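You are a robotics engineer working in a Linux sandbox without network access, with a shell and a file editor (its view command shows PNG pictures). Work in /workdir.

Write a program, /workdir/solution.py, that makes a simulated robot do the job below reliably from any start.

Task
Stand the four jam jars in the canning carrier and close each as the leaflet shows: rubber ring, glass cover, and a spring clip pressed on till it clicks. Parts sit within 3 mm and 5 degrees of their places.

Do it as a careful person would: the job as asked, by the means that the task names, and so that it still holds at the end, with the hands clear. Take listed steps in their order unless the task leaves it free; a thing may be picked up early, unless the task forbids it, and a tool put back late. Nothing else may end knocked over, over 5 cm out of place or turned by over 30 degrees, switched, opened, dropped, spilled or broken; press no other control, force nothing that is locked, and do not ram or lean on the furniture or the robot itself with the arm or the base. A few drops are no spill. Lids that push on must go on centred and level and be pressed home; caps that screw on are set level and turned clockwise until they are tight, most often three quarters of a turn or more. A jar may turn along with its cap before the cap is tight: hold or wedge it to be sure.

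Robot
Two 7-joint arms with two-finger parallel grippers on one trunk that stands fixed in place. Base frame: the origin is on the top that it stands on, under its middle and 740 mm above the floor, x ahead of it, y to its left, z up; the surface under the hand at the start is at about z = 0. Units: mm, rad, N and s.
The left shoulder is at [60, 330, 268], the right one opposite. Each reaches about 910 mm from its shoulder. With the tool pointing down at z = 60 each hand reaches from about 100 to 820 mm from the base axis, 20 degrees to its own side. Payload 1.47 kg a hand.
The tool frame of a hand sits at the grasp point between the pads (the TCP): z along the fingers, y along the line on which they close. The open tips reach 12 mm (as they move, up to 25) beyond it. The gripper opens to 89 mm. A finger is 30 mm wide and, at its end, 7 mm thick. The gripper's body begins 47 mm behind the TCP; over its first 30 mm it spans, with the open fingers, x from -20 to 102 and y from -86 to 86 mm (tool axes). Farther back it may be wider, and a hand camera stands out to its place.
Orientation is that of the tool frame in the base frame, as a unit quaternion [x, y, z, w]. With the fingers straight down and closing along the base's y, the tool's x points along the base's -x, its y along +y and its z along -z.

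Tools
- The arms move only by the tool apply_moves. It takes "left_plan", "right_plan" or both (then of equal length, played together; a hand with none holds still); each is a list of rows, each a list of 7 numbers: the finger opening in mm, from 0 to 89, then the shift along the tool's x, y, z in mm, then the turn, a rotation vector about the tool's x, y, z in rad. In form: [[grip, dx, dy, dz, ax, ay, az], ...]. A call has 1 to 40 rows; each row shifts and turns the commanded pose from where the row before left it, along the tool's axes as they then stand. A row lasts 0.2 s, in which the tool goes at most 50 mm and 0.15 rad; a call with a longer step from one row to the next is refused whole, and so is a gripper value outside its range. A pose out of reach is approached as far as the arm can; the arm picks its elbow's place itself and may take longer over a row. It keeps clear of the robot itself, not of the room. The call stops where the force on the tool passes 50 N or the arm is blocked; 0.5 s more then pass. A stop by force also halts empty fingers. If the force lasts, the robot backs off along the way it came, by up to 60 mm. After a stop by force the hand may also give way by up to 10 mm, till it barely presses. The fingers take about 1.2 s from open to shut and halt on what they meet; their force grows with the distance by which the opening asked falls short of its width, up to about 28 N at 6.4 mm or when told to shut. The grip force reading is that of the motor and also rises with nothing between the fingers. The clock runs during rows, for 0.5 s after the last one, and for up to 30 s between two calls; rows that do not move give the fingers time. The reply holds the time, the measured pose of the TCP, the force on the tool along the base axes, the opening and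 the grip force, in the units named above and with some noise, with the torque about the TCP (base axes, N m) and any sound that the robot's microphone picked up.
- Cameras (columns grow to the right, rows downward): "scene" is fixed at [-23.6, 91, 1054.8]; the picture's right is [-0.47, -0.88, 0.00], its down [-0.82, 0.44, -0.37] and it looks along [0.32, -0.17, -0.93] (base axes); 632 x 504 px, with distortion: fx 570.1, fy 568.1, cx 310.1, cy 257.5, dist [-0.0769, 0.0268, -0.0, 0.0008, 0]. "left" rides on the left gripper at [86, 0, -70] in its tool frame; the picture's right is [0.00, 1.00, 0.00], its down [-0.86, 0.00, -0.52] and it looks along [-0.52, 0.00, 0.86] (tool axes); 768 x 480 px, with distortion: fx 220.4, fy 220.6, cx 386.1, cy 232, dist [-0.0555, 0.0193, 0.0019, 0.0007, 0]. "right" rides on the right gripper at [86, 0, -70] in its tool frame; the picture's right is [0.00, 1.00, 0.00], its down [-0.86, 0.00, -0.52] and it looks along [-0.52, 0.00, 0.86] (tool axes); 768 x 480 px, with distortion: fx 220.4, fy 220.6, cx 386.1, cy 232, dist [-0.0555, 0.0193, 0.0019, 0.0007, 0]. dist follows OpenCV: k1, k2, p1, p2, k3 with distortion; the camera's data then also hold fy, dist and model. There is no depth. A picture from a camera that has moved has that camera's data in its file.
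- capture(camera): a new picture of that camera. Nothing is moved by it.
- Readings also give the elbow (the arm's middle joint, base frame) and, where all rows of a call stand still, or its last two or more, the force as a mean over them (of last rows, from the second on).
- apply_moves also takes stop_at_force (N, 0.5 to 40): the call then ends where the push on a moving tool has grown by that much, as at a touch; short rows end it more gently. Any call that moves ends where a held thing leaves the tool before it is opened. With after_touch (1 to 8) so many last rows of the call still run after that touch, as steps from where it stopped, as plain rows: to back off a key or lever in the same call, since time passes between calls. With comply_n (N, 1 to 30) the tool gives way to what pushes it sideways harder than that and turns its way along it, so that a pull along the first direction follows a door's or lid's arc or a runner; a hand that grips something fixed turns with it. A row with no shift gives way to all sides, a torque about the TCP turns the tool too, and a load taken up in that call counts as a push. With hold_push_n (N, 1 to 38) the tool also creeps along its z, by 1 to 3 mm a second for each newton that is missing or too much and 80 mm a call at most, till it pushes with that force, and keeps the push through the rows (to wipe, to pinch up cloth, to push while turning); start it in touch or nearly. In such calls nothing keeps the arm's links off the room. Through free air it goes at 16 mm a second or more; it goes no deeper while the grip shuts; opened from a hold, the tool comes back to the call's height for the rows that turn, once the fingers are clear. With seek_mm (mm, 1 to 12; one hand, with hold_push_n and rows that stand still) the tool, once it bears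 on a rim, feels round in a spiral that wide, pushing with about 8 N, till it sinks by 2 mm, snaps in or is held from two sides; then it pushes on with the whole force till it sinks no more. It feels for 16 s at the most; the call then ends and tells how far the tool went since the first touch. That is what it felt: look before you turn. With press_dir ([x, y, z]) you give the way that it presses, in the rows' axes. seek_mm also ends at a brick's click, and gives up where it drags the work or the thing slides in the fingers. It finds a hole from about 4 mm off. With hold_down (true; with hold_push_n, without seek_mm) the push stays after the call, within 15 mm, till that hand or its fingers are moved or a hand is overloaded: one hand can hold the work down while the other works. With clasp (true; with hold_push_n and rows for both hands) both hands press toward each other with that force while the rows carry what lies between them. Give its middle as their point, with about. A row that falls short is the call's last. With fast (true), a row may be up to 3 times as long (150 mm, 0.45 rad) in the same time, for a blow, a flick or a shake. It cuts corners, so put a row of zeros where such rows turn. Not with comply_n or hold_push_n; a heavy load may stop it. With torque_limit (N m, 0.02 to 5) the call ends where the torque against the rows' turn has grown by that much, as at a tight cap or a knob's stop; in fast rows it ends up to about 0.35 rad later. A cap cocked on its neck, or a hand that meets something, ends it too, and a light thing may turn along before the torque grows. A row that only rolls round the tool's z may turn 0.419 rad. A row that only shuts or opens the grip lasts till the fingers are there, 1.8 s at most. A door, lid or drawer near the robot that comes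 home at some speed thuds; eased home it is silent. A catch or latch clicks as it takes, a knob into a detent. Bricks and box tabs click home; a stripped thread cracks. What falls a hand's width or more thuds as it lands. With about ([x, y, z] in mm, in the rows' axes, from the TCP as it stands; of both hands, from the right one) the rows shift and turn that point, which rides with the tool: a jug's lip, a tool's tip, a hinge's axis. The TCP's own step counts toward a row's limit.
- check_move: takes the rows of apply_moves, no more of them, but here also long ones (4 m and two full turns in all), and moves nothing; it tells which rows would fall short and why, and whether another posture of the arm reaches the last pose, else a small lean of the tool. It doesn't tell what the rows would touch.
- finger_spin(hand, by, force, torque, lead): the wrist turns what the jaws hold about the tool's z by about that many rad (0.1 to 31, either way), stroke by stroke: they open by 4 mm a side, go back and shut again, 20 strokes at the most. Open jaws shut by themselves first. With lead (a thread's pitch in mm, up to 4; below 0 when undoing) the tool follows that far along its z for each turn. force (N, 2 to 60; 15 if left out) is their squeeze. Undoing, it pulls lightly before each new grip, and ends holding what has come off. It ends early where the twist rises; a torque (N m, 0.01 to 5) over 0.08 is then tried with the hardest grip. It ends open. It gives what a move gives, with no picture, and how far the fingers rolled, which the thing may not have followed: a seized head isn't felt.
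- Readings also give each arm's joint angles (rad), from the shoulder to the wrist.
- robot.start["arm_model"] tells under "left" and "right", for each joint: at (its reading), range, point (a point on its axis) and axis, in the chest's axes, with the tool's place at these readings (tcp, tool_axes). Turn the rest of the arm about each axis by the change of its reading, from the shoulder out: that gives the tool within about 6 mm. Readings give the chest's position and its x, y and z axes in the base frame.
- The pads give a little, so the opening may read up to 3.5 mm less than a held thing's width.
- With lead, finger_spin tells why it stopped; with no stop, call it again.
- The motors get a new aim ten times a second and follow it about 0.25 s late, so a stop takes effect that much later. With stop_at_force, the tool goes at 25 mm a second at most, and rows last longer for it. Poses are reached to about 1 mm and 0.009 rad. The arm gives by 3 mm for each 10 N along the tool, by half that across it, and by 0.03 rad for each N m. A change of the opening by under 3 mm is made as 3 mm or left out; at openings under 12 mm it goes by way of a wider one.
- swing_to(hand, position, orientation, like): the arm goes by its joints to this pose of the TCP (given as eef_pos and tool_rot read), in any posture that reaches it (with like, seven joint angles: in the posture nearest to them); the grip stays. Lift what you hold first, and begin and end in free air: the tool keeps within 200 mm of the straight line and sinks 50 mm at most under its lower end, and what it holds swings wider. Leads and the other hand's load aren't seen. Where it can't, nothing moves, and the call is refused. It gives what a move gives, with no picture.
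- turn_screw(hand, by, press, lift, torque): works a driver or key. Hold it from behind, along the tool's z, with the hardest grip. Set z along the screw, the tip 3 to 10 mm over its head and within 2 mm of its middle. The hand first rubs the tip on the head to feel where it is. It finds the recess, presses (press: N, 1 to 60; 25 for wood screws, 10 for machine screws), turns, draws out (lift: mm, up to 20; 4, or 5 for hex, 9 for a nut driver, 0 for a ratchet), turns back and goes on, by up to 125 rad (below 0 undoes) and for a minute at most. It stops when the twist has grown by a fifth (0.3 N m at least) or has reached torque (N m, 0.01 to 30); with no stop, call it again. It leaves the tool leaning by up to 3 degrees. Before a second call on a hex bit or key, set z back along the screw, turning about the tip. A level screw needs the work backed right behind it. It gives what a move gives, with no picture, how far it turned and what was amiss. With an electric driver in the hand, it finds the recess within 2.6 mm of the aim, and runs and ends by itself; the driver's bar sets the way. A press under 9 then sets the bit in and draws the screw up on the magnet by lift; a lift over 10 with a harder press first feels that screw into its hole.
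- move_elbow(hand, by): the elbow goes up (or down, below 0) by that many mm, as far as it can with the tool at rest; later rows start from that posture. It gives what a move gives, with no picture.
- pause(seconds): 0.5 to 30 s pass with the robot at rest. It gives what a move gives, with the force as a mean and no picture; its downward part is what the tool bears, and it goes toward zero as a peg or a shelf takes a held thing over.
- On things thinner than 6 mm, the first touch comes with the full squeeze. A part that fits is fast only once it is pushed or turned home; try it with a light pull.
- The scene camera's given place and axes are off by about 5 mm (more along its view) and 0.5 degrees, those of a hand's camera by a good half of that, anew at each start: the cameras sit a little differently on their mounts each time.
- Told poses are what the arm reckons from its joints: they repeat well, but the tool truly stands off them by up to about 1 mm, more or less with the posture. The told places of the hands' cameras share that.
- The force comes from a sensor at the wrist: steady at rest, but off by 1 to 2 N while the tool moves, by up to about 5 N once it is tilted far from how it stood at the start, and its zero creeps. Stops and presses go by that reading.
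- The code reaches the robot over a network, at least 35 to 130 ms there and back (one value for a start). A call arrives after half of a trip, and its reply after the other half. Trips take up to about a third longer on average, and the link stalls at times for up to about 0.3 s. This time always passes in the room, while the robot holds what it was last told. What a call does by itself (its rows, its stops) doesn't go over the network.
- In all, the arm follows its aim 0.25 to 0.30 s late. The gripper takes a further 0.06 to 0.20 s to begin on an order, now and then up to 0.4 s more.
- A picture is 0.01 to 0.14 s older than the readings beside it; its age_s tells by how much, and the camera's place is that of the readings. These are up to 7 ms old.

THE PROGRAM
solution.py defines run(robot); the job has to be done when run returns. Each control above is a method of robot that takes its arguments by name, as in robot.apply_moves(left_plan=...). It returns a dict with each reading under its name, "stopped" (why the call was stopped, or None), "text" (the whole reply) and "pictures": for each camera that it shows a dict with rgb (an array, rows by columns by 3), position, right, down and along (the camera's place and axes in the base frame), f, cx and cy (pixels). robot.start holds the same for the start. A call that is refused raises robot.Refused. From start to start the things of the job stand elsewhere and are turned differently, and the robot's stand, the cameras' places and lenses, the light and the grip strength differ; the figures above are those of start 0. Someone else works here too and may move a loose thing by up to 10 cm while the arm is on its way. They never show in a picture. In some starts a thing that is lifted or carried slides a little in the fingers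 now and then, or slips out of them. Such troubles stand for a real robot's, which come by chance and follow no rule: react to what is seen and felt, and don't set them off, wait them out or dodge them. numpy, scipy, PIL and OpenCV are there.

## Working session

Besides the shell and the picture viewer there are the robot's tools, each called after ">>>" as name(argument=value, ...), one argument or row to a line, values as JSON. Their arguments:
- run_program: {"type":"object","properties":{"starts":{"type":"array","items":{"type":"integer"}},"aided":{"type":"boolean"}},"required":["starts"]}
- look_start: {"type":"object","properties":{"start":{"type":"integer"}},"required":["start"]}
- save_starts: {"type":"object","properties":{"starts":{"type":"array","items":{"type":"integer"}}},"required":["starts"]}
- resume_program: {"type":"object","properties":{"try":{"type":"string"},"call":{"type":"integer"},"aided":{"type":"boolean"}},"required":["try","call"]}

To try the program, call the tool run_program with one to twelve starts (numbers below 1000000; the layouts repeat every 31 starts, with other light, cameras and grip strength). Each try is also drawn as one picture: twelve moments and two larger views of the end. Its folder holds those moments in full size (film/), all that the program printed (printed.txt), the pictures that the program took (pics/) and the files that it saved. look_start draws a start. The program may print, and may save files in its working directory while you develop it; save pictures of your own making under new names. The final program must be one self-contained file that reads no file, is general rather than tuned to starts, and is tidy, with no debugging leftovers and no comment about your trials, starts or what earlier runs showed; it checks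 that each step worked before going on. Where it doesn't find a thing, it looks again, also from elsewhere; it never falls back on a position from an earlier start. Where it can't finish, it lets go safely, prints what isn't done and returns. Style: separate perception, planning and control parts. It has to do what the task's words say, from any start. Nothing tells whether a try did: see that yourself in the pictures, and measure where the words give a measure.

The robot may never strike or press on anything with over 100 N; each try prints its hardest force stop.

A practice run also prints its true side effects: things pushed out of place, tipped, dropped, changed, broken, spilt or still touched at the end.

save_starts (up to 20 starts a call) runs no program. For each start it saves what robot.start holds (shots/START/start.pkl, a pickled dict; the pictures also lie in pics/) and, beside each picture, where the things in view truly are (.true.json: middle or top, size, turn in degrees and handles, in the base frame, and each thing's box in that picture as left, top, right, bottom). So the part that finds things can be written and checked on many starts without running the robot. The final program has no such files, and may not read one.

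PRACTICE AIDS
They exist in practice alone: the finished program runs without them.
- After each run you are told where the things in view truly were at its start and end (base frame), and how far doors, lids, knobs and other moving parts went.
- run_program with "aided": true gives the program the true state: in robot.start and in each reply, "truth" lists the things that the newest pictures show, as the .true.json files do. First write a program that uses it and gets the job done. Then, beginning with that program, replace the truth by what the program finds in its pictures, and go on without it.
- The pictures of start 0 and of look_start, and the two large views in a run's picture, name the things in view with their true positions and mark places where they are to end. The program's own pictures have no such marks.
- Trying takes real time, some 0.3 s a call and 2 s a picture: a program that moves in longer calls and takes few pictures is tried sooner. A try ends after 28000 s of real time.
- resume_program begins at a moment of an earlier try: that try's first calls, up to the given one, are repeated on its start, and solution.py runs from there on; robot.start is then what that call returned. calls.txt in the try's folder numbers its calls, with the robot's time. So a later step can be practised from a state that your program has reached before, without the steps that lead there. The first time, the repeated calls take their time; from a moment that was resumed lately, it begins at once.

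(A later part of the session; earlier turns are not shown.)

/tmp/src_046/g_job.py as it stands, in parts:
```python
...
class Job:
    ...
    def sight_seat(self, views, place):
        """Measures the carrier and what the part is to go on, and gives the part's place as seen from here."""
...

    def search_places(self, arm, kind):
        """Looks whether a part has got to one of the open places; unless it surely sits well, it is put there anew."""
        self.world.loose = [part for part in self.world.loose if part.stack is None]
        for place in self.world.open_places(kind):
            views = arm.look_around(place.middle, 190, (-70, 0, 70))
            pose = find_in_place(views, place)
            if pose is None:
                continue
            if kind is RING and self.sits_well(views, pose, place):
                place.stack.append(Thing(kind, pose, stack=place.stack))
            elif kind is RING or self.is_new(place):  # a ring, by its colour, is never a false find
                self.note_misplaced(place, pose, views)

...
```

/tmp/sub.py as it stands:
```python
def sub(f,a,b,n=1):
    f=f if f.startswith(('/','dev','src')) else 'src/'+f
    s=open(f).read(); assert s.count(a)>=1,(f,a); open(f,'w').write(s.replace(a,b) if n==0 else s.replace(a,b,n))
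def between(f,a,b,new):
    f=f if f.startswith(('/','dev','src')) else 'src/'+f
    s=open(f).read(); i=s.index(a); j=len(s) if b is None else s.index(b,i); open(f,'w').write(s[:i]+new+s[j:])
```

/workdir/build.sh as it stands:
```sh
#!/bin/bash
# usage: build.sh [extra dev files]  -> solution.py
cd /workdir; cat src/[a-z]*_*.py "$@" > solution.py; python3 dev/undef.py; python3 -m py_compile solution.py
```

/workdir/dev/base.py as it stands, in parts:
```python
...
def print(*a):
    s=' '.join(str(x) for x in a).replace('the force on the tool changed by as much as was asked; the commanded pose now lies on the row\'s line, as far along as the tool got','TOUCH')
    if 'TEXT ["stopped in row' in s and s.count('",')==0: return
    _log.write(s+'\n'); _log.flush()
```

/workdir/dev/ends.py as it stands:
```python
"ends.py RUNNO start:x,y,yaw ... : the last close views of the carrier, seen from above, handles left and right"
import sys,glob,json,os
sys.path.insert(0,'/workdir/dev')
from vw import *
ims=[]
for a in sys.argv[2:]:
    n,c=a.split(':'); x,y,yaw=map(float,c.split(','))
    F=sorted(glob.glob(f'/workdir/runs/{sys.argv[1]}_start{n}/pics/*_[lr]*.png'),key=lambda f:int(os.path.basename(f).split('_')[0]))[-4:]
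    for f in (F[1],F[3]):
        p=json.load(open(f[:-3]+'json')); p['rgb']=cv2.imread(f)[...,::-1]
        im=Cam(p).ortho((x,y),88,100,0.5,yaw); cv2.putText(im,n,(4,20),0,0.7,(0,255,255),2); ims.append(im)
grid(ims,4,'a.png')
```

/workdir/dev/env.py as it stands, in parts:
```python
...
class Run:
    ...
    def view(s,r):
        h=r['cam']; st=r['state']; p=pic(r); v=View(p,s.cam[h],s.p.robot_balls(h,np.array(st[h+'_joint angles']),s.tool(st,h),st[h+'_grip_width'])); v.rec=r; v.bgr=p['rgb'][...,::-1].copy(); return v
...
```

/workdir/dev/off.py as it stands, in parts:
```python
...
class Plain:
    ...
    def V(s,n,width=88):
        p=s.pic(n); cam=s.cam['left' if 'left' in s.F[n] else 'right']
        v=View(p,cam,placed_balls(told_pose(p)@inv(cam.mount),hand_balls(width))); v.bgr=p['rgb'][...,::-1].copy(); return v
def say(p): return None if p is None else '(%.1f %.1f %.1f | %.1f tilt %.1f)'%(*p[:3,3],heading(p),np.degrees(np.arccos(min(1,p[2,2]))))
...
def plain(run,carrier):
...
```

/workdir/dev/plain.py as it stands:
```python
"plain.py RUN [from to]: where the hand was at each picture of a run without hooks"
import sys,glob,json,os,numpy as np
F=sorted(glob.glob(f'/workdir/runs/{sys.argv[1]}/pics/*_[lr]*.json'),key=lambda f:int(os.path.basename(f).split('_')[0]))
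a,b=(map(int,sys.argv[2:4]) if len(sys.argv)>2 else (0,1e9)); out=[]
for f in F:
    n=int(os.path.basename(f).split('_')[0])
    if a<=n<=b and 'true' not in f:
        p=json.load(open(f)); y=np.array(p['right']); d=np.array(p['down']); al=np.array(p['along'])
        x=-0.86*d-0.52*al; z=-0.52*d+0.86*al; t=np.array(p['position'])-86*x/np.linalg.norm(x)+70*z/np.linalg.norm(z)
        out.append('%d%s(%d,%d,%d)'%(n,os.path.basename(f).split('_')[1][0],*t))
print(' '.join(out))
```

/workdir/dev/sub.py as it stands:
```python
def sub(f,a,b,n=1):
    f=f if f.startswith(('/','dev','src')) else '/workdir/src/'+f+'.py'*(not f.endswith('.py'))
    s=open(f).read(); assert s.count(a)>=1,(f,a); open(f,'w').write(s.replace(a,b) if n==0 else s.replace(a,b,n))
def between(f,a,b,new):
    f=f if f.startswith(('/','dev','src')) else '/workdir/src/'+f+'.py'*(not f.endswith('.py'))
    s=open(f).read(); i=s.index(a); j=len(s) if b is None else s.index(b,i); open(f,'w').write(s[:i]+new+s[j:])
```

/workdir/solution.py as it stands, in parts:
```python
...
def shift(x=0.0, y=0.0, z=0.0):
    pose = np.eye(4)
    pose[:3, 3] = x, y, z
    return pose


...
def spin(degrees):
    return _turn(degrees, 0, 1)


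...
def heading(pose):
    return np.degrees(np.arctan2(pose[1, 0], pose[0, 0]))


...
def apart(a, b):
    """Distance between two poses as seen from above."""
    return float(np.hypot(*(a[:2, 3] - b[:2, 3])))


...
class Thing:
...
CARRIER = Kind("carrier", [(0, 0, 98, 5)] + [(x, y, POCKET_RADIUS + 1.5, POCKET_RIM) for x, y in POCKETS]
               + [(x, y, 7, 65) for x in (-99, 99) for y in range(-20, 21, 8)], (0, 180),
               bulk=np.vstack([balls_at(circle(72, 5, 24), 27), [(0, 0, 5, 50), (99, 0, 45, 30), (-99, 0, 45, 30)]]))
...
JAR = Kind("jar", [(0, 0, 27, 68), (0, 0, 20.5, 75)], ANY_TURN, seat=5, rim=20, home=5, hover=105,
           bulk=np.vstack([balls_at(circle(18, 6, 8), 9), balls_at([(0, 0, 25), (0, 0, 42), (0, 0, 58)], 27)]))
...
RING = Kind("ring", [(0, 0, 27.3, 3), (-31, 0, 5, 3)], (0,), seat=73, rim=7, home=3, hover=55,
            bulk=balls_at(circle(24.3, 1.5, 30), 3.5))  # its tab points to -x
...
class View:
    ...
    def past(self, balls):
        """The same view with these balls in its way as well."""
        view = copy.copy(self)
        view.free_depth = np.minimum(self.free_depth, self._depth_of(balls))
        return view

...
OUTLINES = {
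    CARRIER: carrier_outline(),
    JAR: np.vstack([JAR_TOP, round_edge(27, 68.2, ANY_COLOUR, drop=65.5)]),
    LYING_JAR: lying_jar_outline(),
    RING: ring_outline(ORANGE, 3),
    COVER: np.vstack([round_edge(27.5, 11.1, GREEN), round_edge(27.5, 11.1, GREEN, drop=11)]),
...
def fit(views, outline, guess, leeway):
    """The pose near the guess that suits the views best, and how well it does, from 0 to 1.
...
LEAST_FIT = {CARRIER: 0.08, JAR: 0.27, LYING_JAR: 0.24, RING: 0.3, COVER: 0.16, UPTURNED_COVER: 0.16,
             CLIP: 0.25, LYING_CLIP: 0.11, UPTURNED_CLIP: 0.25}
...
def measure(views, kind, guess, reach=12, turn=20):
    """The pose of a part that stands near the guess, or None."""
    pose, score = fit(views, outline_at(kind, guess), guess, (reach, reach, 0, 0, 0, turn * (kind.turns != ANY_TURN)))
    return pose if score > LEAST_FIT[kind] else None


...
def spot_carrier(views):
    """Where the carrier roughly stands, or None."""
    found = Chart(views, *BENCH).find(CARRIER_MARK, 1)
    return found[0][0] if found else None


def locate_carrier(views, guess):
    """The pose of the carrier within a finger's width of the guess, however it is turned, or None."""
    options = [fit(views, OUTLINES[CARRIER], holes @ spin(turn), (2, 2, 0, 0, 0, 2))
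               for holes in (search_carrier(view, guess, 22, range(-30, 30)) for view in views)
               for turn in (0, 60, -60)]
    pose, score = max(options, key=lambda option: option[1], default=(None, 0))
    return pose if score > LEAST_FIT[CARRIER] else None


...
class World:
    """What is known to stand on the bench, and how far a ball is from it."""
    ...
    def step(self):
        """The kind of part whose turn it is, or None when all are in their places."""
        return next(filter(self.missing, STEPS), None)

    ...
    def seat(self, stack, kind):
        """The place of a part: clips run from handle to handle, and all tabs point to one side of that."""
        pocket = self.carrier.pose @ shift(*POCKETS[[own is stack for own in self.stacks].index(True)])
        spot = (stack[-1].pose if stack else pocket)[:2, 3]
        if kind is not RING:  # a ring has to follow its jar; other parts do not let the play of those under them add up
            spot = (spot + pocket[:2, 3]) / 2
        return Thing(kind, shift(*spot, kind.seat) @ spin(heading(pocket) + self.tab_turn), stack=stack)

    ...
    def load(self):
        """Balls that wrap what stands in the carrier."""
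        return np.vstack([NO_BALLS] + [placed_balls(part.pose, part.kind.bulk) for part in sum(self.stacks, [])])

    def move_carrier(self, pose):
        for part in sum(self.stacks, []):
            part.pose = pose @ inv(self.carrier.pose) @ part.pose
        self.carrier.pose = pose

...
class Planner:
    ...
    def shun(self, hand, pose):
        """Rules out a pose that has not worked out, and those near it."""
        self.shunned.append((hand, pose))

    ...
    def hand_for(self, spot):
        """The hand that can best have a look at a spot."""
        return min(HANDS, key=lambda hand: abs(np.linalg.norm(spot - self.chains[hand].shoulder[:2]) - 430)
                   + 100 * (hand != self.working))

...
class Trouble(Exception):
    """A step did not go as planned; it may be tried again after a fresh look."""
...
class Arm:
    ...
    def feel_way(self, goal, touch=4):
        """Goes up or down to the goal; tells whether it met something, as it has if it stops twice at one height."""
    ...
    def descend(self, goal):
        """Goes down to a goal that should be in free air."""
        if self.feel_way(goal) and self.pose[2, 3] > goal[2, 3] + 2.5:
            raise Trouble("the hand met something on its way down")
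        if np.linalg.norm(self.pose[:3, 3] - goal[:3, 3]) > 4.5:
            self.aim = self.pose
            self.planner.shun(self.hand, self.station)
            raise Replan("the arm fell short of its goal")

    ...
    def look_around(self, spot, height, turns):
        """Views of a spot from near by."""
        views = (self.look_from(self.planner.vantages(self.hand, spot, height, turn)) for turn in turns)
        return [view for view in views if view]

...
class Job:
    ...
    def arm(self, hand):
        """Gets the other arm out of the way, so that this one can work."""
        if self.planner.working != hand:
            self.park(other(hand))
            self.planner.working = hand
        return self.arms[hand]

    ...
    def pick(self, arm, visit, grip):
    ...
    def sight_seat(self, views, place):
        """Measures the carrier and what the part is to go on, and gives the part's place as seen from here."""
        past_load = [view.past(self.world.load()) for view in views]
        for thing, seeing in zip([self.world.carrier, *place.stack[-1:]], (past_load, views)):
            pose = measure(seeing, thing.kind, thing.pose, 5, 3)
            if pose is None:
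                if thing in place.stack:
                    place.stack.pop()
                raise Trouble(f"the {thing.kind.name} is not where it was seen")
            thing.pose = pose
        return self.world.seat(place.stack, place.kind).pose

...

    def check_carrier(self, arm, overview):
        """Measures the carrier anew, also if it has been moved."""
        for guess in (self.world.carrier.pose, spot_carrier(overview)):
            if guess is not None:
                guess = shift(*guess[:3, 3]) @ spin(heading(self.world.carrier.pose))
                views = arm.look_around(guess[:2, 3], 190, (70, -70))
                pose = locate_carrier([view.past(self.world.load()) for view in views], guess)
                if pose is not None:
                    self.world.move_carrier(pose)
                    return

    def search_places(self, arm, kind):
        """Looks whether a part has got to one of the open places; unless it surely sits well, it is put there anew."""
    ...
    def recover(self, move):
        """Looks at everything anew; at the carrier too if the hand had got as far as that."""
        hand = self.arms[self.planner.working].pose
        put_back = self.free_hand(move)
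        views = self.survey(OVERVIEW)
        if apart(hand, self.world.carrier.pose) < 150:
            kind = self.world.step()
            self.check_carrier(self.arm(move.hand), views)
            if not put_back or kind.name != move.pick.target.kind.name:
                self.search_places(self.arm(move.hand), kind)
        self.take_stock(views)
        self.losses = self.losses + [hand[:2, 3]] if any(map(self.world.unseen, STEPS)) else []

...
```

View /workdir/view/a.png

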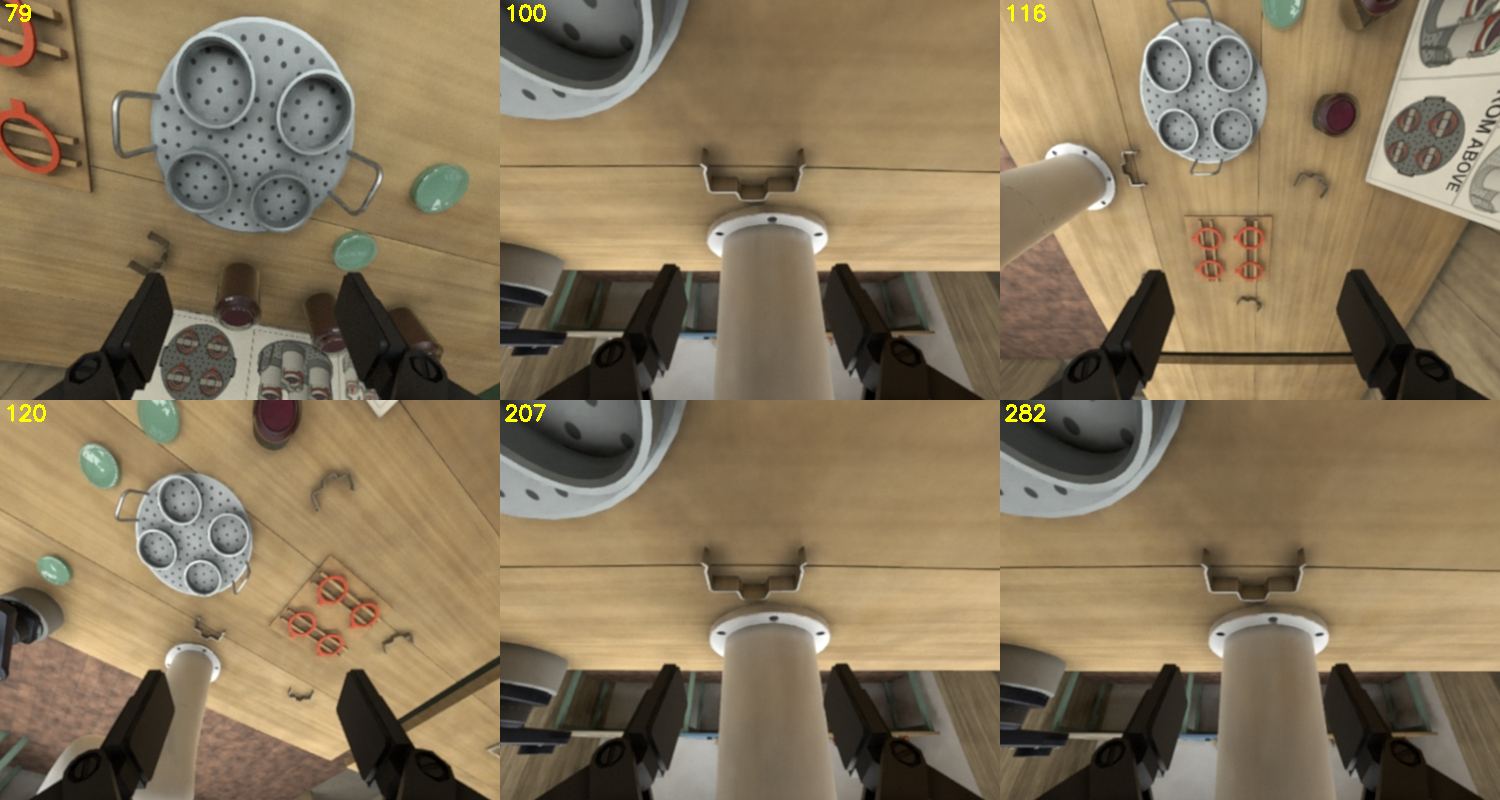

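```bash
cd /workdir; cat > /tmp/ed.py <<'E'
exec(open('/workdir/dev/sub.py').read())
sub('f_control','''        if self.feel_way(goal) and self.pose[2, 3] > goal[2, 3] + 2.5:
            raise''','''        if self.feel_way(goal) and self.pose[2, 3] > goal[2, 3] + 2.5:
            self.planner.shun(self.hand, self.station)
            raise''')
sub('g_job','''        for thing, seeing in zip([self.world.carrier, *place.stack[-1:]], (past_load, views)):
            pose = measure(seeing, thing.kind, thing.pose, 5, 3)
            if pose is None:
                if thing in place.stack:
                    place.stack.pop()
                raise Trouble(f"the {thing.kind.name} is not where it was seen")
            thing.pose = pose
''','''        things = [self.world.carrier, *place.stack[-1:]]
        poses = [measure(seeing, thing.kind, thing.pose, 5, 3) for thing, seeing in zip(things, (past_load, views))]
        if poses[-1] is None:
            gone = self.world.carrier if poses[0] is None else place.stack.pop()
            raise Trouble(f"the {gone.kind.name} is not where it was seen")
        for thing, pose in zip(things, poses):
            if pose is not None:  # little of the carrier may show past what stands in it
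                thing.pose = pose
''')
sub('g_job','''    def check_carrier(self, arm, overview):
        """Measures the carrier anew, also if it has been moved."""
        for guess in (self.world.carrier.pose, spot_carrier(overview)):
''','''    def check_carrier(self, arm, spotted):
        """Measures the carrier anew, where it was or else where it has been spotted from afar."""
        for guess in (self.world.carrier.pose, spotted):
''')
sub('g_job','''at the carrier too if the hand had got as far as that."""''','''at the carrier too if the hand had got that far or it seems to have moved."""''')
sub('g_job','''        if apart(hand, self.world.carrier.pose) < 150:
            kind = self.world.step()
            self.check_carrier(self.arm(move.hand), views)
            if not put_back or kind.name != move.pick.target.kind.name:
                self.search_places(self.arm(move.hand), kind)
''','''        spotted = spot_carrier(views)
        if apart(hand, self.world.carrier.pose) < 150:
            kind = self.world.step()
            self.check_carrier(self.arm(move.hand), spotted)
            if not put_back or kind.name != move.pick.target.kind.name:
                self.search_places(self.arm(move.hand), kind)
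        elif spotted is not None and apart(spotted, self.world.carrier.pose) > 15:
            self.check_carrier(self.arm(self.planner.hand_for(spotted[:2, 3])), spotted)
''')
E
python3 /tmp/ed.py && ./build.sh && python3 dev/lint.py; grep -n '.\{121,\}' src/*.py; grep -n "check_carrier" solution.py
cat > /tmp/t.py <<'E'
exec(open('/workdir/dev/off.py').read())
r=plain('046_start259',(330,-250,-90))
sp=spot_carrier([r.V(n) for n in (110,113,116,120,123,126,133,136,140,143,146,149)]); print('spotted',say(sp))
v=[r.V(n) for n in (163,169)]
print('old guess',say(locate_carrier(v,shift(330,-250)@spin(-90))),' spotted guess',say(locate_carrier(v,shift(*sp[:3,3])@spin(-90))))
r=plain('046_start257',(290,-288,-16))
v=r.V(547,10); print('257 carrier fit',fit([v],OUTLINES[CARRIER],r.carrier,(5,5,0,0,0,3))[1],'jar',say(measure([v],JAR,shift(236,-316,5),5,3)))
E
timeout 60 python3 /tmp/t.py; cp solution.py /tmp/solution_047.py; md5sum solution.py; ls runs | grep -E "start(26[2-9]|288|290)$"
```

```text
unused run
2249:    def check_carrier(self, arm, spotted):
2325:            self.check_carrier(self.arm(move.hand), spotted)
2329:            self.check_carrier(self.arm(self.planner.hand_for(spotted[:2, 3])), spotted)
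spotted (300.0 -205.0 0.0 | 0.0 tilt 0.0)
old guess (315.6 -233.3 0.0 | -29.6 tilt 0.0)  spotted guess (300.2 -206.7 0.0 | -89.8 tilt 0.0)
257 carrier fit 0.2261212004836825 jar (237.3 -317.1 5.0 | 0.0 tilt 0.0)
c7ce86cfe2d600c9df76aa1b9d0644ce  solution.py
```

```bash
cd /workdir; grep -n "locate_carrier" solution.py; cat > /tmp/ed.py <<'E'
exec(open('/workdir/dev/sub.py').read())
sub('d5_things','''    """The pose of the carrier within a finger's width of the guess, however it is turned, or None."""''','''    """The best pose of the carrier within a finger's width of the guess, however it is turned, and its fit."""''')
sub('d5_things','''    pose, score = max(options, key=lambda option: option[1], default=(None, 0))
    return pose if score > LEAST_FIT[CARRIER] else None
''','''    return max(options, key=lambda option: option[1], default=(None, 0))
''')
s=open('/workdir/src/g_job.py').read()
a=s.index('    def check_carrier('); b=s.index('    def search_places(')
s=s[:a]+'''    def check_carrier(self, arm, moved_to):
        """Measures the carrier anew: where it was, and where it seems to have been moved to, if anywhere."""
        world, options = self.world, []
        for guess in (guess for guess in (world.carrier.pose, moved_to) if guess is not None):
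            guess = shift(*guess[:3, 3]) @ spin(heading(world.carrier.pose))
            views = arm.look_around(guess[:2, 3], 190, (70, -70))
            options.append(locate_carrier([view.past(world.load()) for view in views], guess))
        pose, score = max(options, key=lambda option: option[1])
        if score > LEAST_FIT[CARRIER]:
            world.move_carrier(pose)

'''+s[b:]
open('/workdir/src/g_job.py','w').write(s)
sub('g_job','''        spotted = spot_carrier(views)
        if apart(hand''','''        spotted = spot_carrier(views)
        moved_to = None if spotted is None or apart(spotted, self.world.carrier.pose) < 12 else spotted
        if apart(hand''')
sub('g_job','''self.check_carrier(self.arm(move.hand), spotted)''','''self.check_carrier(self.arm(move.hand), moved_to)''')
sub('g_job','''        elif spotted is not None and apart(spotted, self.world.carrier.pose) > 15:
            self.check_carrier(self.arm(self.planner.hand_for(spotted[:2, 3])), spotted)
''','''        elif moved_to is not None:
            self.check_carrier(self.arm(self.planner.hand_for(moved_to[:2, 3])), moved_to)
''')
E
python3 /tmp/ed.py && ./build.sh && python3 dev/lint.py; grep -n '.\{121,\}' src/*.py
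cat > /tmp/t.py <<'E'
exec(open('/workdir/dev/off.py').read())
import types
r=plain('046_start259',(330,-250,-90))
w=World(); w.carrier=Thing(CARRIER,shift(330,-250)@spin(-90))
arm=types.SimpleNamespace(look_around=lambda *a:[r.V(163),r.V(169)])
job=types.SimpleNamespace(world=w)
Job.check_carrier(job,arm,shift(300,-205)); print('moved:',say(w.carrier.pose))
Job.check_carrier(job,arm,None); print('again:',say(w.carrier.pose))
Job.check_carrier(job,types.SimpleNamespace(look_around=lambda *a:[]),None); print('no views:',say(w.carrier.pose))
r=plain('046_start257',(290,-288,-16))
w=World(); w.carrier=Thing(CARRIER,r.carrier)
for st in w.stacks: st.append(w.seat(st,JAR))
v=r.V(547,10); print('257 carrier, jars masked',fit([v.past(w.load())],OUTLINES[CARRIER],r.carrier,(5,5,0,0,0,3))[1])
st=min(w.stacks,key=lambda s:np.linalg.norm(s[0].middle-(236,-316)))
print('seat',say(Job.sight_seat(types.SimpleNamespace(world=w),[v],w.seat(st,RING))),len(st))
E
timeout 90 python3 /tmp/t.py; cp solution.py /tmp/solution_047.py; md5sum solution.py
```

```text
1146:def locate_carrier(views, guess):
2255:                pose = locate_carrier([view.past(self.world.load()) for view in views], guess)
unused run
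moved: (300.2 -206.7 0.0 | -89.8 tilt 0.0)
again: (300.2 -206.7 0.0 | -89.8 tilt 0.0)
no views: (300.2 -206.7 0.0 | -89.8 tilt 0.0)
257 carrier, jars masked 0.0
seat (237.3 -317.0 73.0 | 74.4 tilt 0.0) 1
4f3bdb4b772fdf34481c65413286492f  solution.py
```

>>> run_program(
  starts=[262,263,264,265,266,267,268,269,288,290],
)

```text
start 262: the program ran to its end; ended at 1325 s after 1033 calls; force stops 0; side effects: none; picture: runs/047_start262/film.png
truly, at the start (base frame, mm): canning carrier middle [275.0, -152.0, 33.0], turned -148.0 degrees; fresh jam jar middle [251.0, 185.0, 38.0], turned -84.0 degrees; rubber sealing ring middle [289.0, -372.0, 17.0], turned -87.0 degrees; glass cover middle [243.0, 41.0, 6.0], turned -47.0 degrees; fresh jam jar middle [381.0, 208.0, 38.0], turned -150.0 degrees; rubber sealing ring middle [280.0, -445.0, 17.0], turned -90.0 degrees; glass cover middle [127.0, 116.0, 6.0], turned -138.0 degrees; fresh jam jar middle [469.0, -74.0, 38.0], turned -65.0 degrees; rubber sealing ring middle [370.0, -355.0, 17.0], turned -90.0 degrees; glass cover middle [516.0, 194.0, 6.0], turned 97.0 degrees; fresh jam jar middle [517.0, -234.0, 38.0], turned -171.0 degrees; rubber sealing ring middle [371.0, -442.0, 17.0], turned -93.0 degrees; glass cover middle [356.0, 72.0, 6.0], turned -90.0 degrees; spring clip middle [137.0, -410.0, 7.0], turned -120.0 degrees; spring clip middle [390.0, -637.0, 7.0], turned 159.0 degrees; spring clip middle [509.0, -342.0, 7.0], turned -143.0 degrees
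truly, at the end (base frame, mm): canning carrier middle [275.0, -152.0, 33.0], turned -148.0 degrees; fresh jam jar middle [262.0, -211.0, 43.0], turned -65.0 degrees; glass cover middle [216.0, -139.0, 82.0], turned -30.0 degrees; fresh jam jar middle [216.0, -138.0, 43.0], turned 122.0 degrees; glass cover middle [289.0, -93.0, 82.0], turned -136.0 degrees; fresh jam jar middle [335.0, -165.0, 43.0], turned -108.0 degrees; rubber sealing ring middle [291.0, -97.0, 75.0], turned 32.0 degrees; glass cover middle [263.0, -211.0, 82.0], turned 131.0 degrees; fresh jam jar middle [289.0, -92.0, 43.0], turned -139.0 degrees; glass cover middle [336.0, -165.0, 82.0], turned -164.0 degrees; spring clip middle [335.0, -165.0, 82.0], turned 31.0 degrees; spring clip middle [216.0, -138.0, 82.0], turned 31.0 degrees; spring clip middle [289.0, -93.0, 83.0], turned 34.0 degrees; spring clip middle [262.0, -211.0, 82.0], turned -149.0 degrees
Looking again, because a clip slipped out of the fingers.
Looking again, because a clip slipped out of the fingers.

start 263: the program ran to its end; ended at 1217 s after 965 calls; force stops 0; side effects: none; picture: runs/047_start263/film.png
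truly, at the start (base frame, mm): canning carrier middle [436.0, 31.0, 33.0], turned 169.0 degrees; fresh jam jar middle [319.0, 277.0, 38.0], turned -124.0 degrees; rubber sealing ring middle [288.0, -159.0, 17.0], turned -88.0 degrees; glass cover middle [174.0, 450.0, 6.0], turned 144.0 degrees; fresh jam jar middle [196.0, 338.0, 38.0], turned 144.0 degrees; rubber sealing ring middle [280.0, -245.0, 17.0], turned -90.0 degrees; glass cover middle [535.0, 313.0, 6.0], turned -161.0 degrees; fresh jam jar middle [395.0, 474.0, 38.0], turned 39.0 degrees; rubber sealing ring middle [370.0, -157.0, 17.0], turned -90.0 degrees; glass cover middle [245.0, 81.0, 6.0], turned 134.0 degrees; fresh jam jar middle [444.0, 264.0, 38.0], turned -149.0 degrees; rubber sealing ring middle [370.0, -245.0, 17.0], turned -90.0 degrees; glass cover middle [112.0, 105.0, 6.0], turned -106.0 degrees; spring clip middle [151.0, -220.0, 7.0], turned 165.0 degrees; spring clip middle [289.0, -406.0, 7.0], turned -176.0 degrees; spring clip middle [399.0, -424.0, 7.0], turned 42.0 degrees
truly, at the end (base frame, mm): canning carrier middle [436.0, 31.0, 33.0], turned 169.0 degrees; fresh jam jar middle [384.0, -3.0, 43.0], turned -150.0 degrees; rubber sealing ring middle [386.0, 2.0, 75.0], turned 169.0 degrees; glass cover middle [488.0, 64.0, 82.0], turned 43.0 degrees; fresh jam jar middle [402.0, 82.0, 43.0], turned 94.0 degrees; rubber sealing ring middle [403.0, 87.0, 75.0], turned 168.0 degrees; glass cover middle [384.0, -3.0, 82.0], turned 143.0 degrees; fresh jam jar middle [470.0, -20.0, 43.0], turned 44.0 degrees; rubber sealing ring middle [471.0, -16.0, 75.0], turned 170.0 degrees; glass cover middle [471.0, -21.0, 82.0], turned 138.0 degrees; fresh jam jar middle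 [487.0, 64.0, 43.0], turned -159.0 degrees; rubber sealing ring middle [488.0, 68.0, 75.0], turned 169.0 degrees; glass cover middle [402.0, 83.0, 82.0], turned -160.0 degrees; spring clip middle [384.0, -3.0, 82.0], turned 169.0 degrees; spring clip middle [470.0, -20.0, 82.0], turned 169.0 degrees; spring clip middle [402.0, 82.0, 82.0], turned -13.0 degrees
Looking again, because a jar slipped out of the fingers.

start 264: the program ran to its end; ended at 2084 s after 1473 calls; force stops 0; side effects: none; picture: runs/047_start264/film.png
truly, at the start (base frame, mm): canning carrier middle [513.0, -192.0, 33.0], turned 46.0 degrees; fresh jam jar middle [19.0, -131.0, 38.0], turned -33.0 degrees; rubber sealing ring middle [721.0, -61.0, 17.0], turned 2.0 degrees; glass cover middle [383.0, 89.0, 6.0], turned 134.0 degrees; fresh jam jar middle [309.0, -129.0, 38.0], turned 129.0 degrees; rubber sealing ring middle [795.0, -62.0, 17.0], turned -2.0 degrees; glass cover middle [147.0, 91.0, 6.0], turned -27.0 degrees; fresh jam jar middle [269.0, 171.0, 38.0], turned 108.0 degrees; rubber sealing ring middle [714.0, 20.0, 17.0], turned -1.0 degrees; glass cover middle [281.0, 11.0, 6.0], turned -69.0 degrees; fresh jam jar middle [524.0, 80.0, 38.0], turned 94.0 degrees; rubber sealing ring middle [795.0, 21.0, 17.0], turned 0.0 degrees; glass cover middle [216.0, -283.0, 6.0], turned -142.0 degrees; spring clip middle [708.0, 119.0, 7.0], turned 176.0 degrees; spring clip middle [743.0, 222.0, 7.0], turned 177.0 degrees; spring clip middle [611.0, 80.0, 7.0], turned 155.0 degrees
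truly, at the end (base frame, mm): canning carrier middle [513.0, -192.0, 33.0], turned 46.0 degrees; fresh jam jar middle [573.0, -192.0, 43.0], turned 41.0 degrees; rubber sealing ring middle [570.0, -188.0, 75.0], turned -134.0 degrees; glass cover middle [573.0, -193.0, 82.0], turned 90.0 degrees; fresh jam jar middle [513.0, -130.0, 43.0], turned -157.0 degrees; rubber sealing ring middle [449.0, -189.0, 75.0], turned -132.0 degrees; glass cover middle [452.0, -193.0, 82.0], turned -100.0 degrees; fresh jam jar middle [515.0, -252.0, 43.0], turned 34.0 degrees; rubber sealing ring middle [512.0, -250.0, 75.0], turned -133.0 degrees; glass cover middle [515.0, -253.0, 82.0], turned -128.0 degrees; fresh jam jar middle [453.0, -192.0, 43.0], turned 51.0 degrees; rubber sealing ring middle [509.0, -128.0, 75.0], turned -134.0 degrees; glass cover middle [513.0, -129.0, 82.0], turned -145.0 degrees; spring clip middle [513.0, -130.0, 82.0], turned -134.0 degrees; spring clip middle [573.0, -192.0, 82.0], turned 46.0 degrees; spring clip middle [453.0, -192.0, 82.0], turned -134.0 degrees
Looking again, because a jar is not where it was seen.
Looking again, because a jar slipped out of the fingers.
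Looking again, because a cover slipped out of the fingers.
Looking again, because a clip slipped out of the fingers.
Looking again, because a clip slipped out of the fingers.

start 265: the program ran to its end; ended at 1407 s after 1047 calls; force stops 0; side effects: none; picture: runs/047_start265/film.png
truly, at the start (base frame, mm): canning carrier middle [360.0, -159.0, 33.0], turned -91.0 degrees; fresh jam jar middle [221.0, 102.0, 38.0], turned 57.0 degrees; rubber sealing ring middle [233.0, -320.0, 17.0], turned -87.0 degrees; glass cover middle [375.0, 145.0, 6.0], turned -126.0 degrees; fresh jam jar middle [517.0, 272.0, 38.0], turned 174.0 degrees; rubber sealing ring middle [230.0, -395.0, 17.0], turned -90.0 degrees; glass cover middle [498.0, 120.0, 6.0], turned 25.0 degrees; fresh jam jar middle [395.0, 34.0, 38.0], turned -25.0 degrees; rubber sealing ring middle [320.0, -305.0, 17.0], turned -90.0 degrees; glass cover middle [388.0, 235.0, 6.0], turned 90.0 degrees; fresh jam jar middle [171.0, 258.0, 38.0], turned 113.0 degrees; rubber sealing ring middle [320.0, -380.0, 17.0], turned -88.0 degrees; glass cover middle [204.0, -69.0, 6.0], turned 76.0 degrees; spring clip middle [482.0, -320.0, 7.0], turned 114.0 degrees; spring clip middle [515.0, -200.0, 7.0], turned 49.0 degrees; spring clip middle [86.0, -201.0, 7.0], turned -97.0 degrees
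truly, at the end (base frame, mm): canning carrier middle [360.0, -159.0, 33.0], turned -91.0 degrees; fresh jam jar middle [404.0, -117.0, 43.0], turned 72.0 degrees; rubber sealing ring middle [314.0, -115.0, 75.0], turned -91.0 degrees; glass cover middle [403.0, -118.0, 82.0], turned -142.0 degrees; fresh jam jar middle [401.0, -204.0, 43.0], turned 39.0 degrees; rubber sealing ring middle [396.0, -203.0, 75.0], turned -91.0 degrees; glass cover middle [320.0, -115.0, 82.0], turned 24.0 degrees; fresh jam jar middle [316.0, -202.0, 43.0], turned -40.0 degrees; rubber sealing ring middle [311.0, -202.0, 75.0], turned -91.0 degrees; glass cover middle [315.0, -202.0, 82.0], turned 59.0 degrees; fresh jam jar middle [319.0, -115.0, 43.0], turned 157.0 degrees; rubber sealing ring middle [399.0, -118.0, 75.0], turned -91.0 degrees; glass cover middle [400.0, -203.0, 82.0], turned 105.0 degrees; spring clip middle [316.0, -202.0, 82.0], turned -91.0 degrees; spring clip middle [401.0, -204.0, 82.0], turned -91.0 degrees; spring clip middle [404.0, -117.0, 82.0], turned -91.0 degrees
Looking again, because the cover is not where it was seen.

start 266: the program ran to its end; ended at 1303 s after 1023 calls; force stops 0; side effects: none; picture: runs/047_start266/film.png
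truly, at the start (base frame, mm): canning carrier middle [266.0, -163.0, 33.0], turned -179.0 degrees; fresh jam jar middle [447.0, 25.0, 38.0], turned -85.0 degrees; rubber sealing ring middle [280.0, -355.0, 17.0], turned -90.0 degrees; glass cover middle [218.0, 16.0, 6.0], turned -75.0 degrees; fresh jam jar middle [417.0, 163.0, 38.0], turned 89.0 degrees; rubber sealing ring middle [280.0, -445.0, 17.0], turned -90.0 degrees; glass cover middle [383.0, 307.0, 6.0], turned 98.0 degrees; fresh jam jar middle [539.0, 31.0, 38.0], turned -100.0 degrees; rubber sealing ring middle [372.0, -369.0, 17.0], turned -92.0 degrees; glass cover middle [548.0, -151.0, 6.0], turned -41.0 degrees; fresh jam jar middle [451.0, -144.0, 38.0], turned -75.0 degrees; rubber sealing ring middle [370.0, -445.0, 17.0], turned -90.0 degrees; glass cover middle [242.0, 134.0, 6.0], turned -78.0 degrees; spring clip middle [477.0, -630.0, 7.0], turned 93.0 degrees; spring clip middle [113.0, -465.0, 7.0], turned 54.0 degrees; spring clip middle [527.0, -430.0, 7.0], turned 29.0 degrees
truly, at the end (base frame, mm): canning carrier middle [266.0, -163.0, 33.0], turned -179.0 degrees; glass cover middle [309.0, -205.0, 82.0], turned -88.0 degrees; glass cover middle [226.0, -207.0, 82.0], turned -35.0 degrees; rubber sealing ring middle [309.0, -200.0, 75.0], turned -179.0 degrees; glass cover middle [307.0, -118.0, 82.0], turned -40.0 degrees; glass cover middle [222.0, -119.0, 82.0], turned -107.0 degrees; spring clip middle [308.0, -118.0, 82.0], turned -178.0 degrees; spring clip middle [309.0, -205.0, 82.0], turned 2.0 degrees; spring clip middle [225.0, -207.0, 82.0], turned 1.0 degrees; spring clip middle [223.0, -120.0, 82.0], turned -178.0 degrees

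start 267: the program ran to its end; ended at 1145 s after 897 calls; force stops 0; side effects: none; picture: runs/047_start267/film.png
truly, at the start (base frame, mm): canning carrier middle [416.0, -176.0, 33.0], turned -23.0 degrees; fresh jam jar middle [213.0, 291.0, 38.0], turned 113.0 degrees; rubber sealing ring middle [289.0, -354.0, 17.0], turned -88.0 degrees; glass cover middle [161.0, -80.0, 6.0], turned -157.0 degrees; fresh jam jar middle [340.0, 292.0, 38.0], turned 26.0 degrees; rubber sealing ring middle [280.0, -445.0, 17.0], turned -90.0 degrees; glass cover middle [220.0, 210.0, 6.0], turned -6.0 degrees; fresh jam jar middle [488.0, 215.0, 38.0], turned -46.0 degrees; rubber sealing ring middle [370.0, -355.0, 17.0], turned -90.0 degrees; glass cover middle [287.0, 21.0, 6.0], turned -5.0 degrees; fresh jam jar middle [408.0, 32.0, 38.0], turned 40.0 degrees; rubber sealing ring middle [370.0, -434.0, 17.0], turned -92.0 degrees; glass cover middle [163.0, 50.0, 6.0], turned -178.0 degrees; spring clip middle [225.0, -245.0, 7.0], turned 16.0 degrees; spring clip middle [131.0, -488.0, 7.0], turned 14.0 degrees; spring clip middle [553.0, -478.0, 7.0], turned -91.0 degrees
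truly, at the end (base frame, mm): canning carrier middle [416.0, -176.0, 33.0], turned -23.0 degrees; fresh jam jar middle [437.0, -233.0, 43.0], turned 105.0 degrees; rubber sealing ring middle [390.0, -124.0, 75.0], turned -23.0 degrees; glass cover middle [437.0, -232.0, 82.0], turned 149.0 degrees; fresh jam jar middle [392.0, -119.0, 43.0], turned 62.0 degrees; rubber sealing ring middle [471.0, -158.0, 75.0], turned -23.0 degrees; glass cover middle [473.0, -153.0, 82.0], turned -59.0 degrees; fresh jam jar middle [473.0, -153.0, 43.0], turned -84.0 degrees; rubber sealing ring middle [356.0, -203.0, 75.0], turned -23.0 degrees; glass cover middle [358.0, -197.0, 82.0], turned -44.0 degrees; fresh jam jar middle [359.0, -198.0, 43.0], turned 32.0 degrees; rubber sealing ring middle [435.0, -237.0, 75.0], turned -24.0 degrees; glass cover middle [392.0, -119.0, 82.0], turned 129.0 degrees; spring clip middle [473.0, -153.0, 82.0], turned -23.0 degrees; spring clip middle [437.0, -233.0, 82.0], turned -23.0 degrees; spring clip middle [359.0, -198.0, 82.0], turned -23.0 degrees

start 268: the program ran to its end; ended at 1655 s after 1280 calls; force stops 0; side effects: none; picture: runs/047_start268/film.png
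truly, at the start (base frame, mm): canning carrier middle [271.0, -209.0, 33.0], turned 5.0 degrees; fresh jam jar middle [206.0, 212.0, 38.0], turned 13.0 degrees; rubber sealing ring middle [281.0, -464.0, 17.0], turned -89.0 degrees; glass cover middle [435.0, -185.0, 6.0], turned -27.0 degrees; fresh jam jar middle [71.0, -149.0, 38.0], turned -75.0 degrees; rubber sealing ring middle [280.0, -545.0, 17.0], turned -90.0 degrees; glass cover middle [308.0, 77.0, 6.0], turned -139.0 degrees; fresh jam jar middle [592.0, 20.0, 38.0], turned -72.0 degrees; rubber sealing ring middle [370.0, -455.0, 17.0], turned -90.0 degrees; glass cover middle [337.0, -372.0, 6.0], turned 126.0 degrees; fresh jam jar middle [454.0, -44.0, 38.0], turned 17.0 degrees; rubber sealing ring middle [370.0, -545.0, 17.0], turned -90.0 degrees; glass cover middle [442.0, 149.0, 6.0], turned -107.0 degrees; spring clip middle [127.0, -671.0, 7.0], turned -16.0 degrees; spring clip middle [372.0, -700.0, 7.0], turned 151.0 degrees; spring clip middle [533.0, -260.0, 7.0], turned 126.0 degrees
truly, at the end (base frame, mm): canning carrier middle [271.0, -209.0, 33.0], turned 5.0 degrees; fresh jam jar middle [318.0, -248.0, 43.0], turned -41.0 degrees; glass cover middle [309.0, -163.0, 82.0], turned 8.0 degrees; fresh jam jar middle [224.0, -169.0, 43.0], turned -144.0 degrees; rubber sealing ring middle [319.0, -252.0, 75.0], turned 6.0 degrees; glass cover middle [224.0, -169.0, 82.0], turned -149.0 degrees; fresh jam jar middle [231.0, -255.0, 43.0], turned -80.0 degrees; glass cover middle [231.0, -256.0, 82.0], turned -113.0 degrees; fresh jam jar middle [310.0, -163.0, 43.0], turned -4.0 degrees; glass cover middle [319.0, -249.0, 82.0], turned -88.0 degrees; spring clip middle [318.0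, -248.0, 82.0], turned 5.0 degrees; spring clip middle [231.0, -255.0, 82.0], turned 5.0 degrees; spring clip middle [310.0, -163.0, 82.0], turned -175.0 degrees; spring clip middle [224.0, -169.0, 82.0], turned -175.0 degrees
Looking again, because a jar slipped out of the fingers.
Looking again, because a jar is not where it was seen.
Looking again, because a clip slipped out of the fingers.
Looking again, because a clip slipped out of the fingers.

start 269: the program ran to its end; ended at 1076 s after 880 calls; force stops 0; side effects: none; picture: runs/047_start269/film.png
truly, at the start (base frame, mm): canning carrier middle [271.0, -4.0, 33.0], turned -18.0 degrees; fresh jam jar middle [434.0, 203.0, 38.0], turned 29.0 degrees; rubber sealing ring middle [287.0, -264.0, 17.0], turned -98.0 degrees; glass cover middle [440.0, 429.0, 6.0], turned -9.0 degrees; fresh jam jar middle [534.0, 249.0, 38.0], turned -76.0 degrees; rubber sealing ring middle [288.0, -344.0, 17.0], turned -90.0 degrees; glass cover middle [230.0, 165.0, 6.0], turned 2.0 degrees; fresh jam jar middle [527.0, 140.0, 38.0], turned 112.0 degrees; rubber sealing ring middle [370.0, -255.0, 17.0], turned -90.0 degrees; glass cover middle [298.0, 284.0, 6.0], turned -86.0 degrees; fresh jam jar middle [494.0, -206.0, 38.0], turned -159.0 degrees; rubber sealing ring middle [370.0, -330.0, 17.0], turned -86.0 degrees; glass cover middle [215.0, 326.0, 6.0], turned -164.0 degrees; spring clip middle [492.0, -507.0, 7.0], turned 83.0 degrees; spring clip middle [500.0, -342.0, 7.0], turned -164.0 degrees; spring clip middle [303.0, -448.0, 7.0], turned -17.0 degrees
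truly, at the end (base frame, mm): canning carrier middle [271.0, -4.0, 33.0], turned -18.0 degrees; fresh jam jar middle [325.0, 24.0, 43.0], turned -6.0 degrees; rubber sealing ring middle [242.0, 44.0, 75.0], turned -18.0 degrees; glass cover middle [217.0, -33.0, 82.0], turned -88.0 degrees; fresh jam jar middle [216.0, -32.0, 43.0], turned -124.0 degrees; rubber sealing ring middle [323.0, 19.0, 75.0], turned -18.0 degrees; glass cover middle [243.0, 50.0, 82.0], turned -46.0 degrees; fresh jam jar middle [243.0, 49.0, 43.0], turned 154.0 degrees; rubber sealing ring middle [298.0, -62.0, 75.0], turned -19.0 degrees; glass cover middle [325.0, 24.0, 82.0], turned -134.0 degrees; fresh jam jar middle [299.0, -58.0, 43.0], turned -146.0 degrees; rubber sealing ring middle [215.0, -37.0, 75.0], turned -19.0 degrees; glass cover middle [300.0, -57.0, 82.0], turned -166.0 degrees; spring clip middle [325.0, 24.0, 82.0], turned 162.0 degrees; spring clip middle [216.0, -32.0, 82.0], turned 162.0 degrees; spring clip middle [243.0, 49.0, 82.0], turned 162.0 degrees
Looking again, because a jar is not where it was seen.

start 288: the program ran to its end; ended at 1352 s after 1028 calls; force stops 0; side effects: none; picture: runs/047_start288/film.png
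truly, at the start (base frame, mm): canning carrier middle [290.0, -288.0, 33.0], turned -16.0 degrees; fresh jam jar middle [293.0, 180.0, 38.0], turned -172.0 degrees; rubber sealing ring middle [283.0, -471.0, 17.0], turned -86.0 degrees; glass cover middle [439.0, 177.0, 6.0], turned 62.0 degrees; fresh jam jar middle [298.0, -87.0, 38.0], turned -90.0 degrees; rubber sealing ring middle [280.0, -545.0, 17.0], turned -90.0 degrees; glass cover middle [91.0, 129.0, 6.0], turned -167.0 degrees; fresh jam jar middle [330.0, -5.0, 38.0], turned 90.0 degrees; rubber sealing ring middle [370.0, -455.0, 17.0], turned -90.0 degrees; glass cover middle [195.0, -95.0, 6.0], turned 26.0 degrees; fresh jam jar middle [466.0, -30.0, 38.0], turned 165.0 degrees; rubber sealing ring middle [370.0, -545.0, 17.0], turned -90.0 degrees; glass cover middle [284.0, 80.0, 6.0], turned 168.0 degrees; spring clip middle [181.0, -599.0, 7.0], turned -175.0 degrees; spring clip middle [475.0, -443.0, 7.0], turned -94.0 degrees; spring clip middle [298.0, -716.0, 7.0], turned 109.0 degrees
truly, at the end (base frame, mm): canning carrier middle [290.0, -288.0, 33.0], turned -16.0 degrees; fresh jam jar middle [237.0, -316.0, 43.0], turned 142.0 degrees; rubber sealing ring middle [261.0, -238.0, 75.0], turned -15.0 degrees; glass cover middle [236.0, -316.0, 82.0], turned 17.0 degrees; fresh jam jar middle [262.0, -234.0, 43.0], turned -166.0 degrees; glass cover middle [320.0, -340.0, 82.0], turned 131.0 degrees; fresh jam jar middle [320.0, -341.0, 43.0], turned 76.0 degrees; rubber sealing ring middle [343.0, -263.0, 75.0], turned -16.0 degrees; glass cover middle [262.0, -234.0, 82.0], turned -5.0 degrees; fresh jam jar middle [344.0, -258.0, 43.0], turned 149.0 degrees; glass cover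 middle [345.0, -259.0, 82.0], turned 138.0 degrees; spring clip middle [344.0, -258.0, 82.0], turned -16.0 degrees; spring clip middle [320.0, -341.0, 82.0], turned -16.0 degrees; spring clip middle [237.0, -316.0, 82.0], turned -15.0 degrees; spring clip middle [262.0, -234.0, 82.0], turned 164.0 degrees

start 290: the program ran to its end; ended at 1067 s after 877 calls; force stops 0; side effects: none; picture: runs/047_start290/film.png
truly, at the start (base frame, mm): canning carrier middle [330.0, -250.0, 33.0], turned -90.0 degrees; fresh jam jar middle [242.0, 207.0, 38.0], turned 75.0 degrees; rubber sealing ring middle [284.0, -457.0, 17.0], turned -87.0 degrees; glass cover middle [113.0, -17.0, 6.0], turned 134.0 degrees; fresh jam jar middle [519.0, 44.0, 38.0], turned 44.0 degrees; rubber sealing ring middle [281.0, -541.0, 17.0], turned -90.0 degrees; glass cover middle [398.0, 175.0, 6.0], turned -140.0 degrees; fresh jam jar middle [520.0, -92.0, 38.0], turned 162.0 degrees; rubber sealing ring middle [370.0, -455.0, 17.0], turned -90.0 degrees; glass cover middle [417.0, -93.0, 6.0], turned -86.0 degrees; fresh jam jar middle [496.0, -224.0, 38.0], turned -111.0 degrees; rubber sealing ring middle [370.0, -545.0, 17.0], turned -90.0 degrees; glass cover middle [316.0, -44.0, 6.0], turned -137.0 degrees; spring clip middle [375.0, -664.0, 7.0], turned 152.0 degrees; spring clip middle [163.0, -312.0, 7.0], turned -89.0 degrees; spring clip middle [130.0, -596.0, 7.0], turned -67.0 degrees
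truly, at the end (base frame, mm): canning carrier middle [330.0, -249.0, 33.0], turned -90.0 degrees; fresh jam jar middle [373.0, -291.0, 43.0], turned 30.0 degrees; rubber sealing ring middle [368.0, -205.0, 75.0], turned -91.0 degrees; glass cover middle [287.0, -290.0, 82.0], turned -151.0 degrees; fresh jam jar middle [287.0, -291.0, 43.0], turned 29.0 degrees; rubber sealing ring middle [282.0, -291.0, 75.0], turned -90.0 degrees; glass cover middle [374.0, -204.0, 82.0], turned -156.0 degrees; fresh jam jar middle [373.0, -205.0, 43.0], turned 161.0 degrees; rubber sealing ring middle [368.0, -291.0, 75.0], turned -90.0 degrees; glass cover middle [287.0, -204.0, 82.0], turned -72.0 degrees; fresh jam jar middle [287.0, -205.0, 43.0], turned -97.0 degrees; rubber sealing ring middle [282.0, -204.0, 75.0], turned -91.0 degrees; glass cover middle [373.0, -290.0, 82.0], turned -137.0 degrees; spring clip middle [287.0, -291.0, 82.0], turned -90.0 degrees; spring clip middle [287.0, -205.0, 82.0], turned -90.0 degrees; spring clip middle [373.0, -205.0, 82.0], turned -90.0 degrees
```

```bash
cd /workdir; md5sum solution.py runs/047_start262/solution.py; python3 dev/plain.py 047_start262 640 1200 | cut -c1-3500; timeout 100 python3 dev/ends.py 047 262:275,-152,-148 263:436,31,169 264:513,-192,46 265:360,-159,-91 266:266,-163,-179 267:416,-176,-23 268:271,-209,5 269:271,-4,-18 288:290,-288,-16 290:330,-249,-90
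```

```text
4f3bdb4b772fdf34481c65413286492f  solution.py
4f3bdb4b772fdf34481c65413286492f  runs/047_start262/solution.py
660r(502,-334,90) 662r(504,-333,44) 664r(504,-333,25) 667r(503,-333,90) 670r(431,-609,104) 678r(432,-608,102) 682r(416,-599,127) 685r(418,-599,67) 687r(417,-600,53) 690r(417,-600,129) 694r(290,-93,190) 696r(289,-92,154) 711r(380,-90,329) 714r(380,-290,329) 717r(380,-290,329) 720r(340,-300,329) 724r(410,-190,329) 727r(360,-61,329) 733l(379,90,331) 736l(378,290,331) 739l(379,289,331) 742l(339,300,331) 745l(409,190,331) 748l(359,60,331) 754r(329,-161,189) 758r(275,-97,189) 761r(250,-75,189) 764r(259,-126,189) 767r(310,-134,189) 770r(309,-133,189) 773r(305,-185,189) 776r(352,-205,189) 779r(310,-135,189) 782r(306,-186,189) 785r(353,-207,189) 795l(288,-94,118) 810r(488,-514,90) 812r(489,-513,44) 814r(489,-513,26) 817r(489,-513,90) 826r(379,-90,329) 829r(380,-290,329) 832r(380,-290,328) 835r(340,-300,329) 838r(410,-190,329) 841r(360,-60,329) 847l(379,90,331) 850l(378,290,331) 853l(379,289,330) 856l(340,300,331) 859l(409,190,331) 862l(360,60,331) 869r(564,-479,133) 872r(544,-431,133) 875r(582,-396,133) 879r(582,-430,90) 881r(583,-429,43) 883r(582,-429,25) 886r(582,-431,90) 889r(431,-610,103) 895r(425,-606,102) 900r(410,-598,127) 902r(409,-595,68) 904r(408,-596,53) 907r(408,-596,129) 911r(262,-212,191) 913r(262,-212,154) 949r(139,-410,91) 951r(139,-413,44) 953r(138,-413,26) 956r(138,-413,92) 960r(402,-592,92) 970r(403,-593,89) 975r(403,-594,87) 977r(403,-593,40) 979r(404,-593,22) 982r(404,-593,88) 986r(447,126,87) 997r(449,125,86) 1004l(435,133,91) 1006l(436,132,45) 1008l(436,133,27) 1011l(435,133,92) 1017l(159,146,105) 1027l(159,140,107) 1035r(160,160,127) 1037r(159,160,67) 1039r(159,160,53) 1042r(160,160,128) 1045r(335,-168,191) 1047r(335,-166,153) 1078r(349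,-150,174) 1082r(299,-162,174) 1085r(271,-128,174) 1088r(293,-82,174)
```

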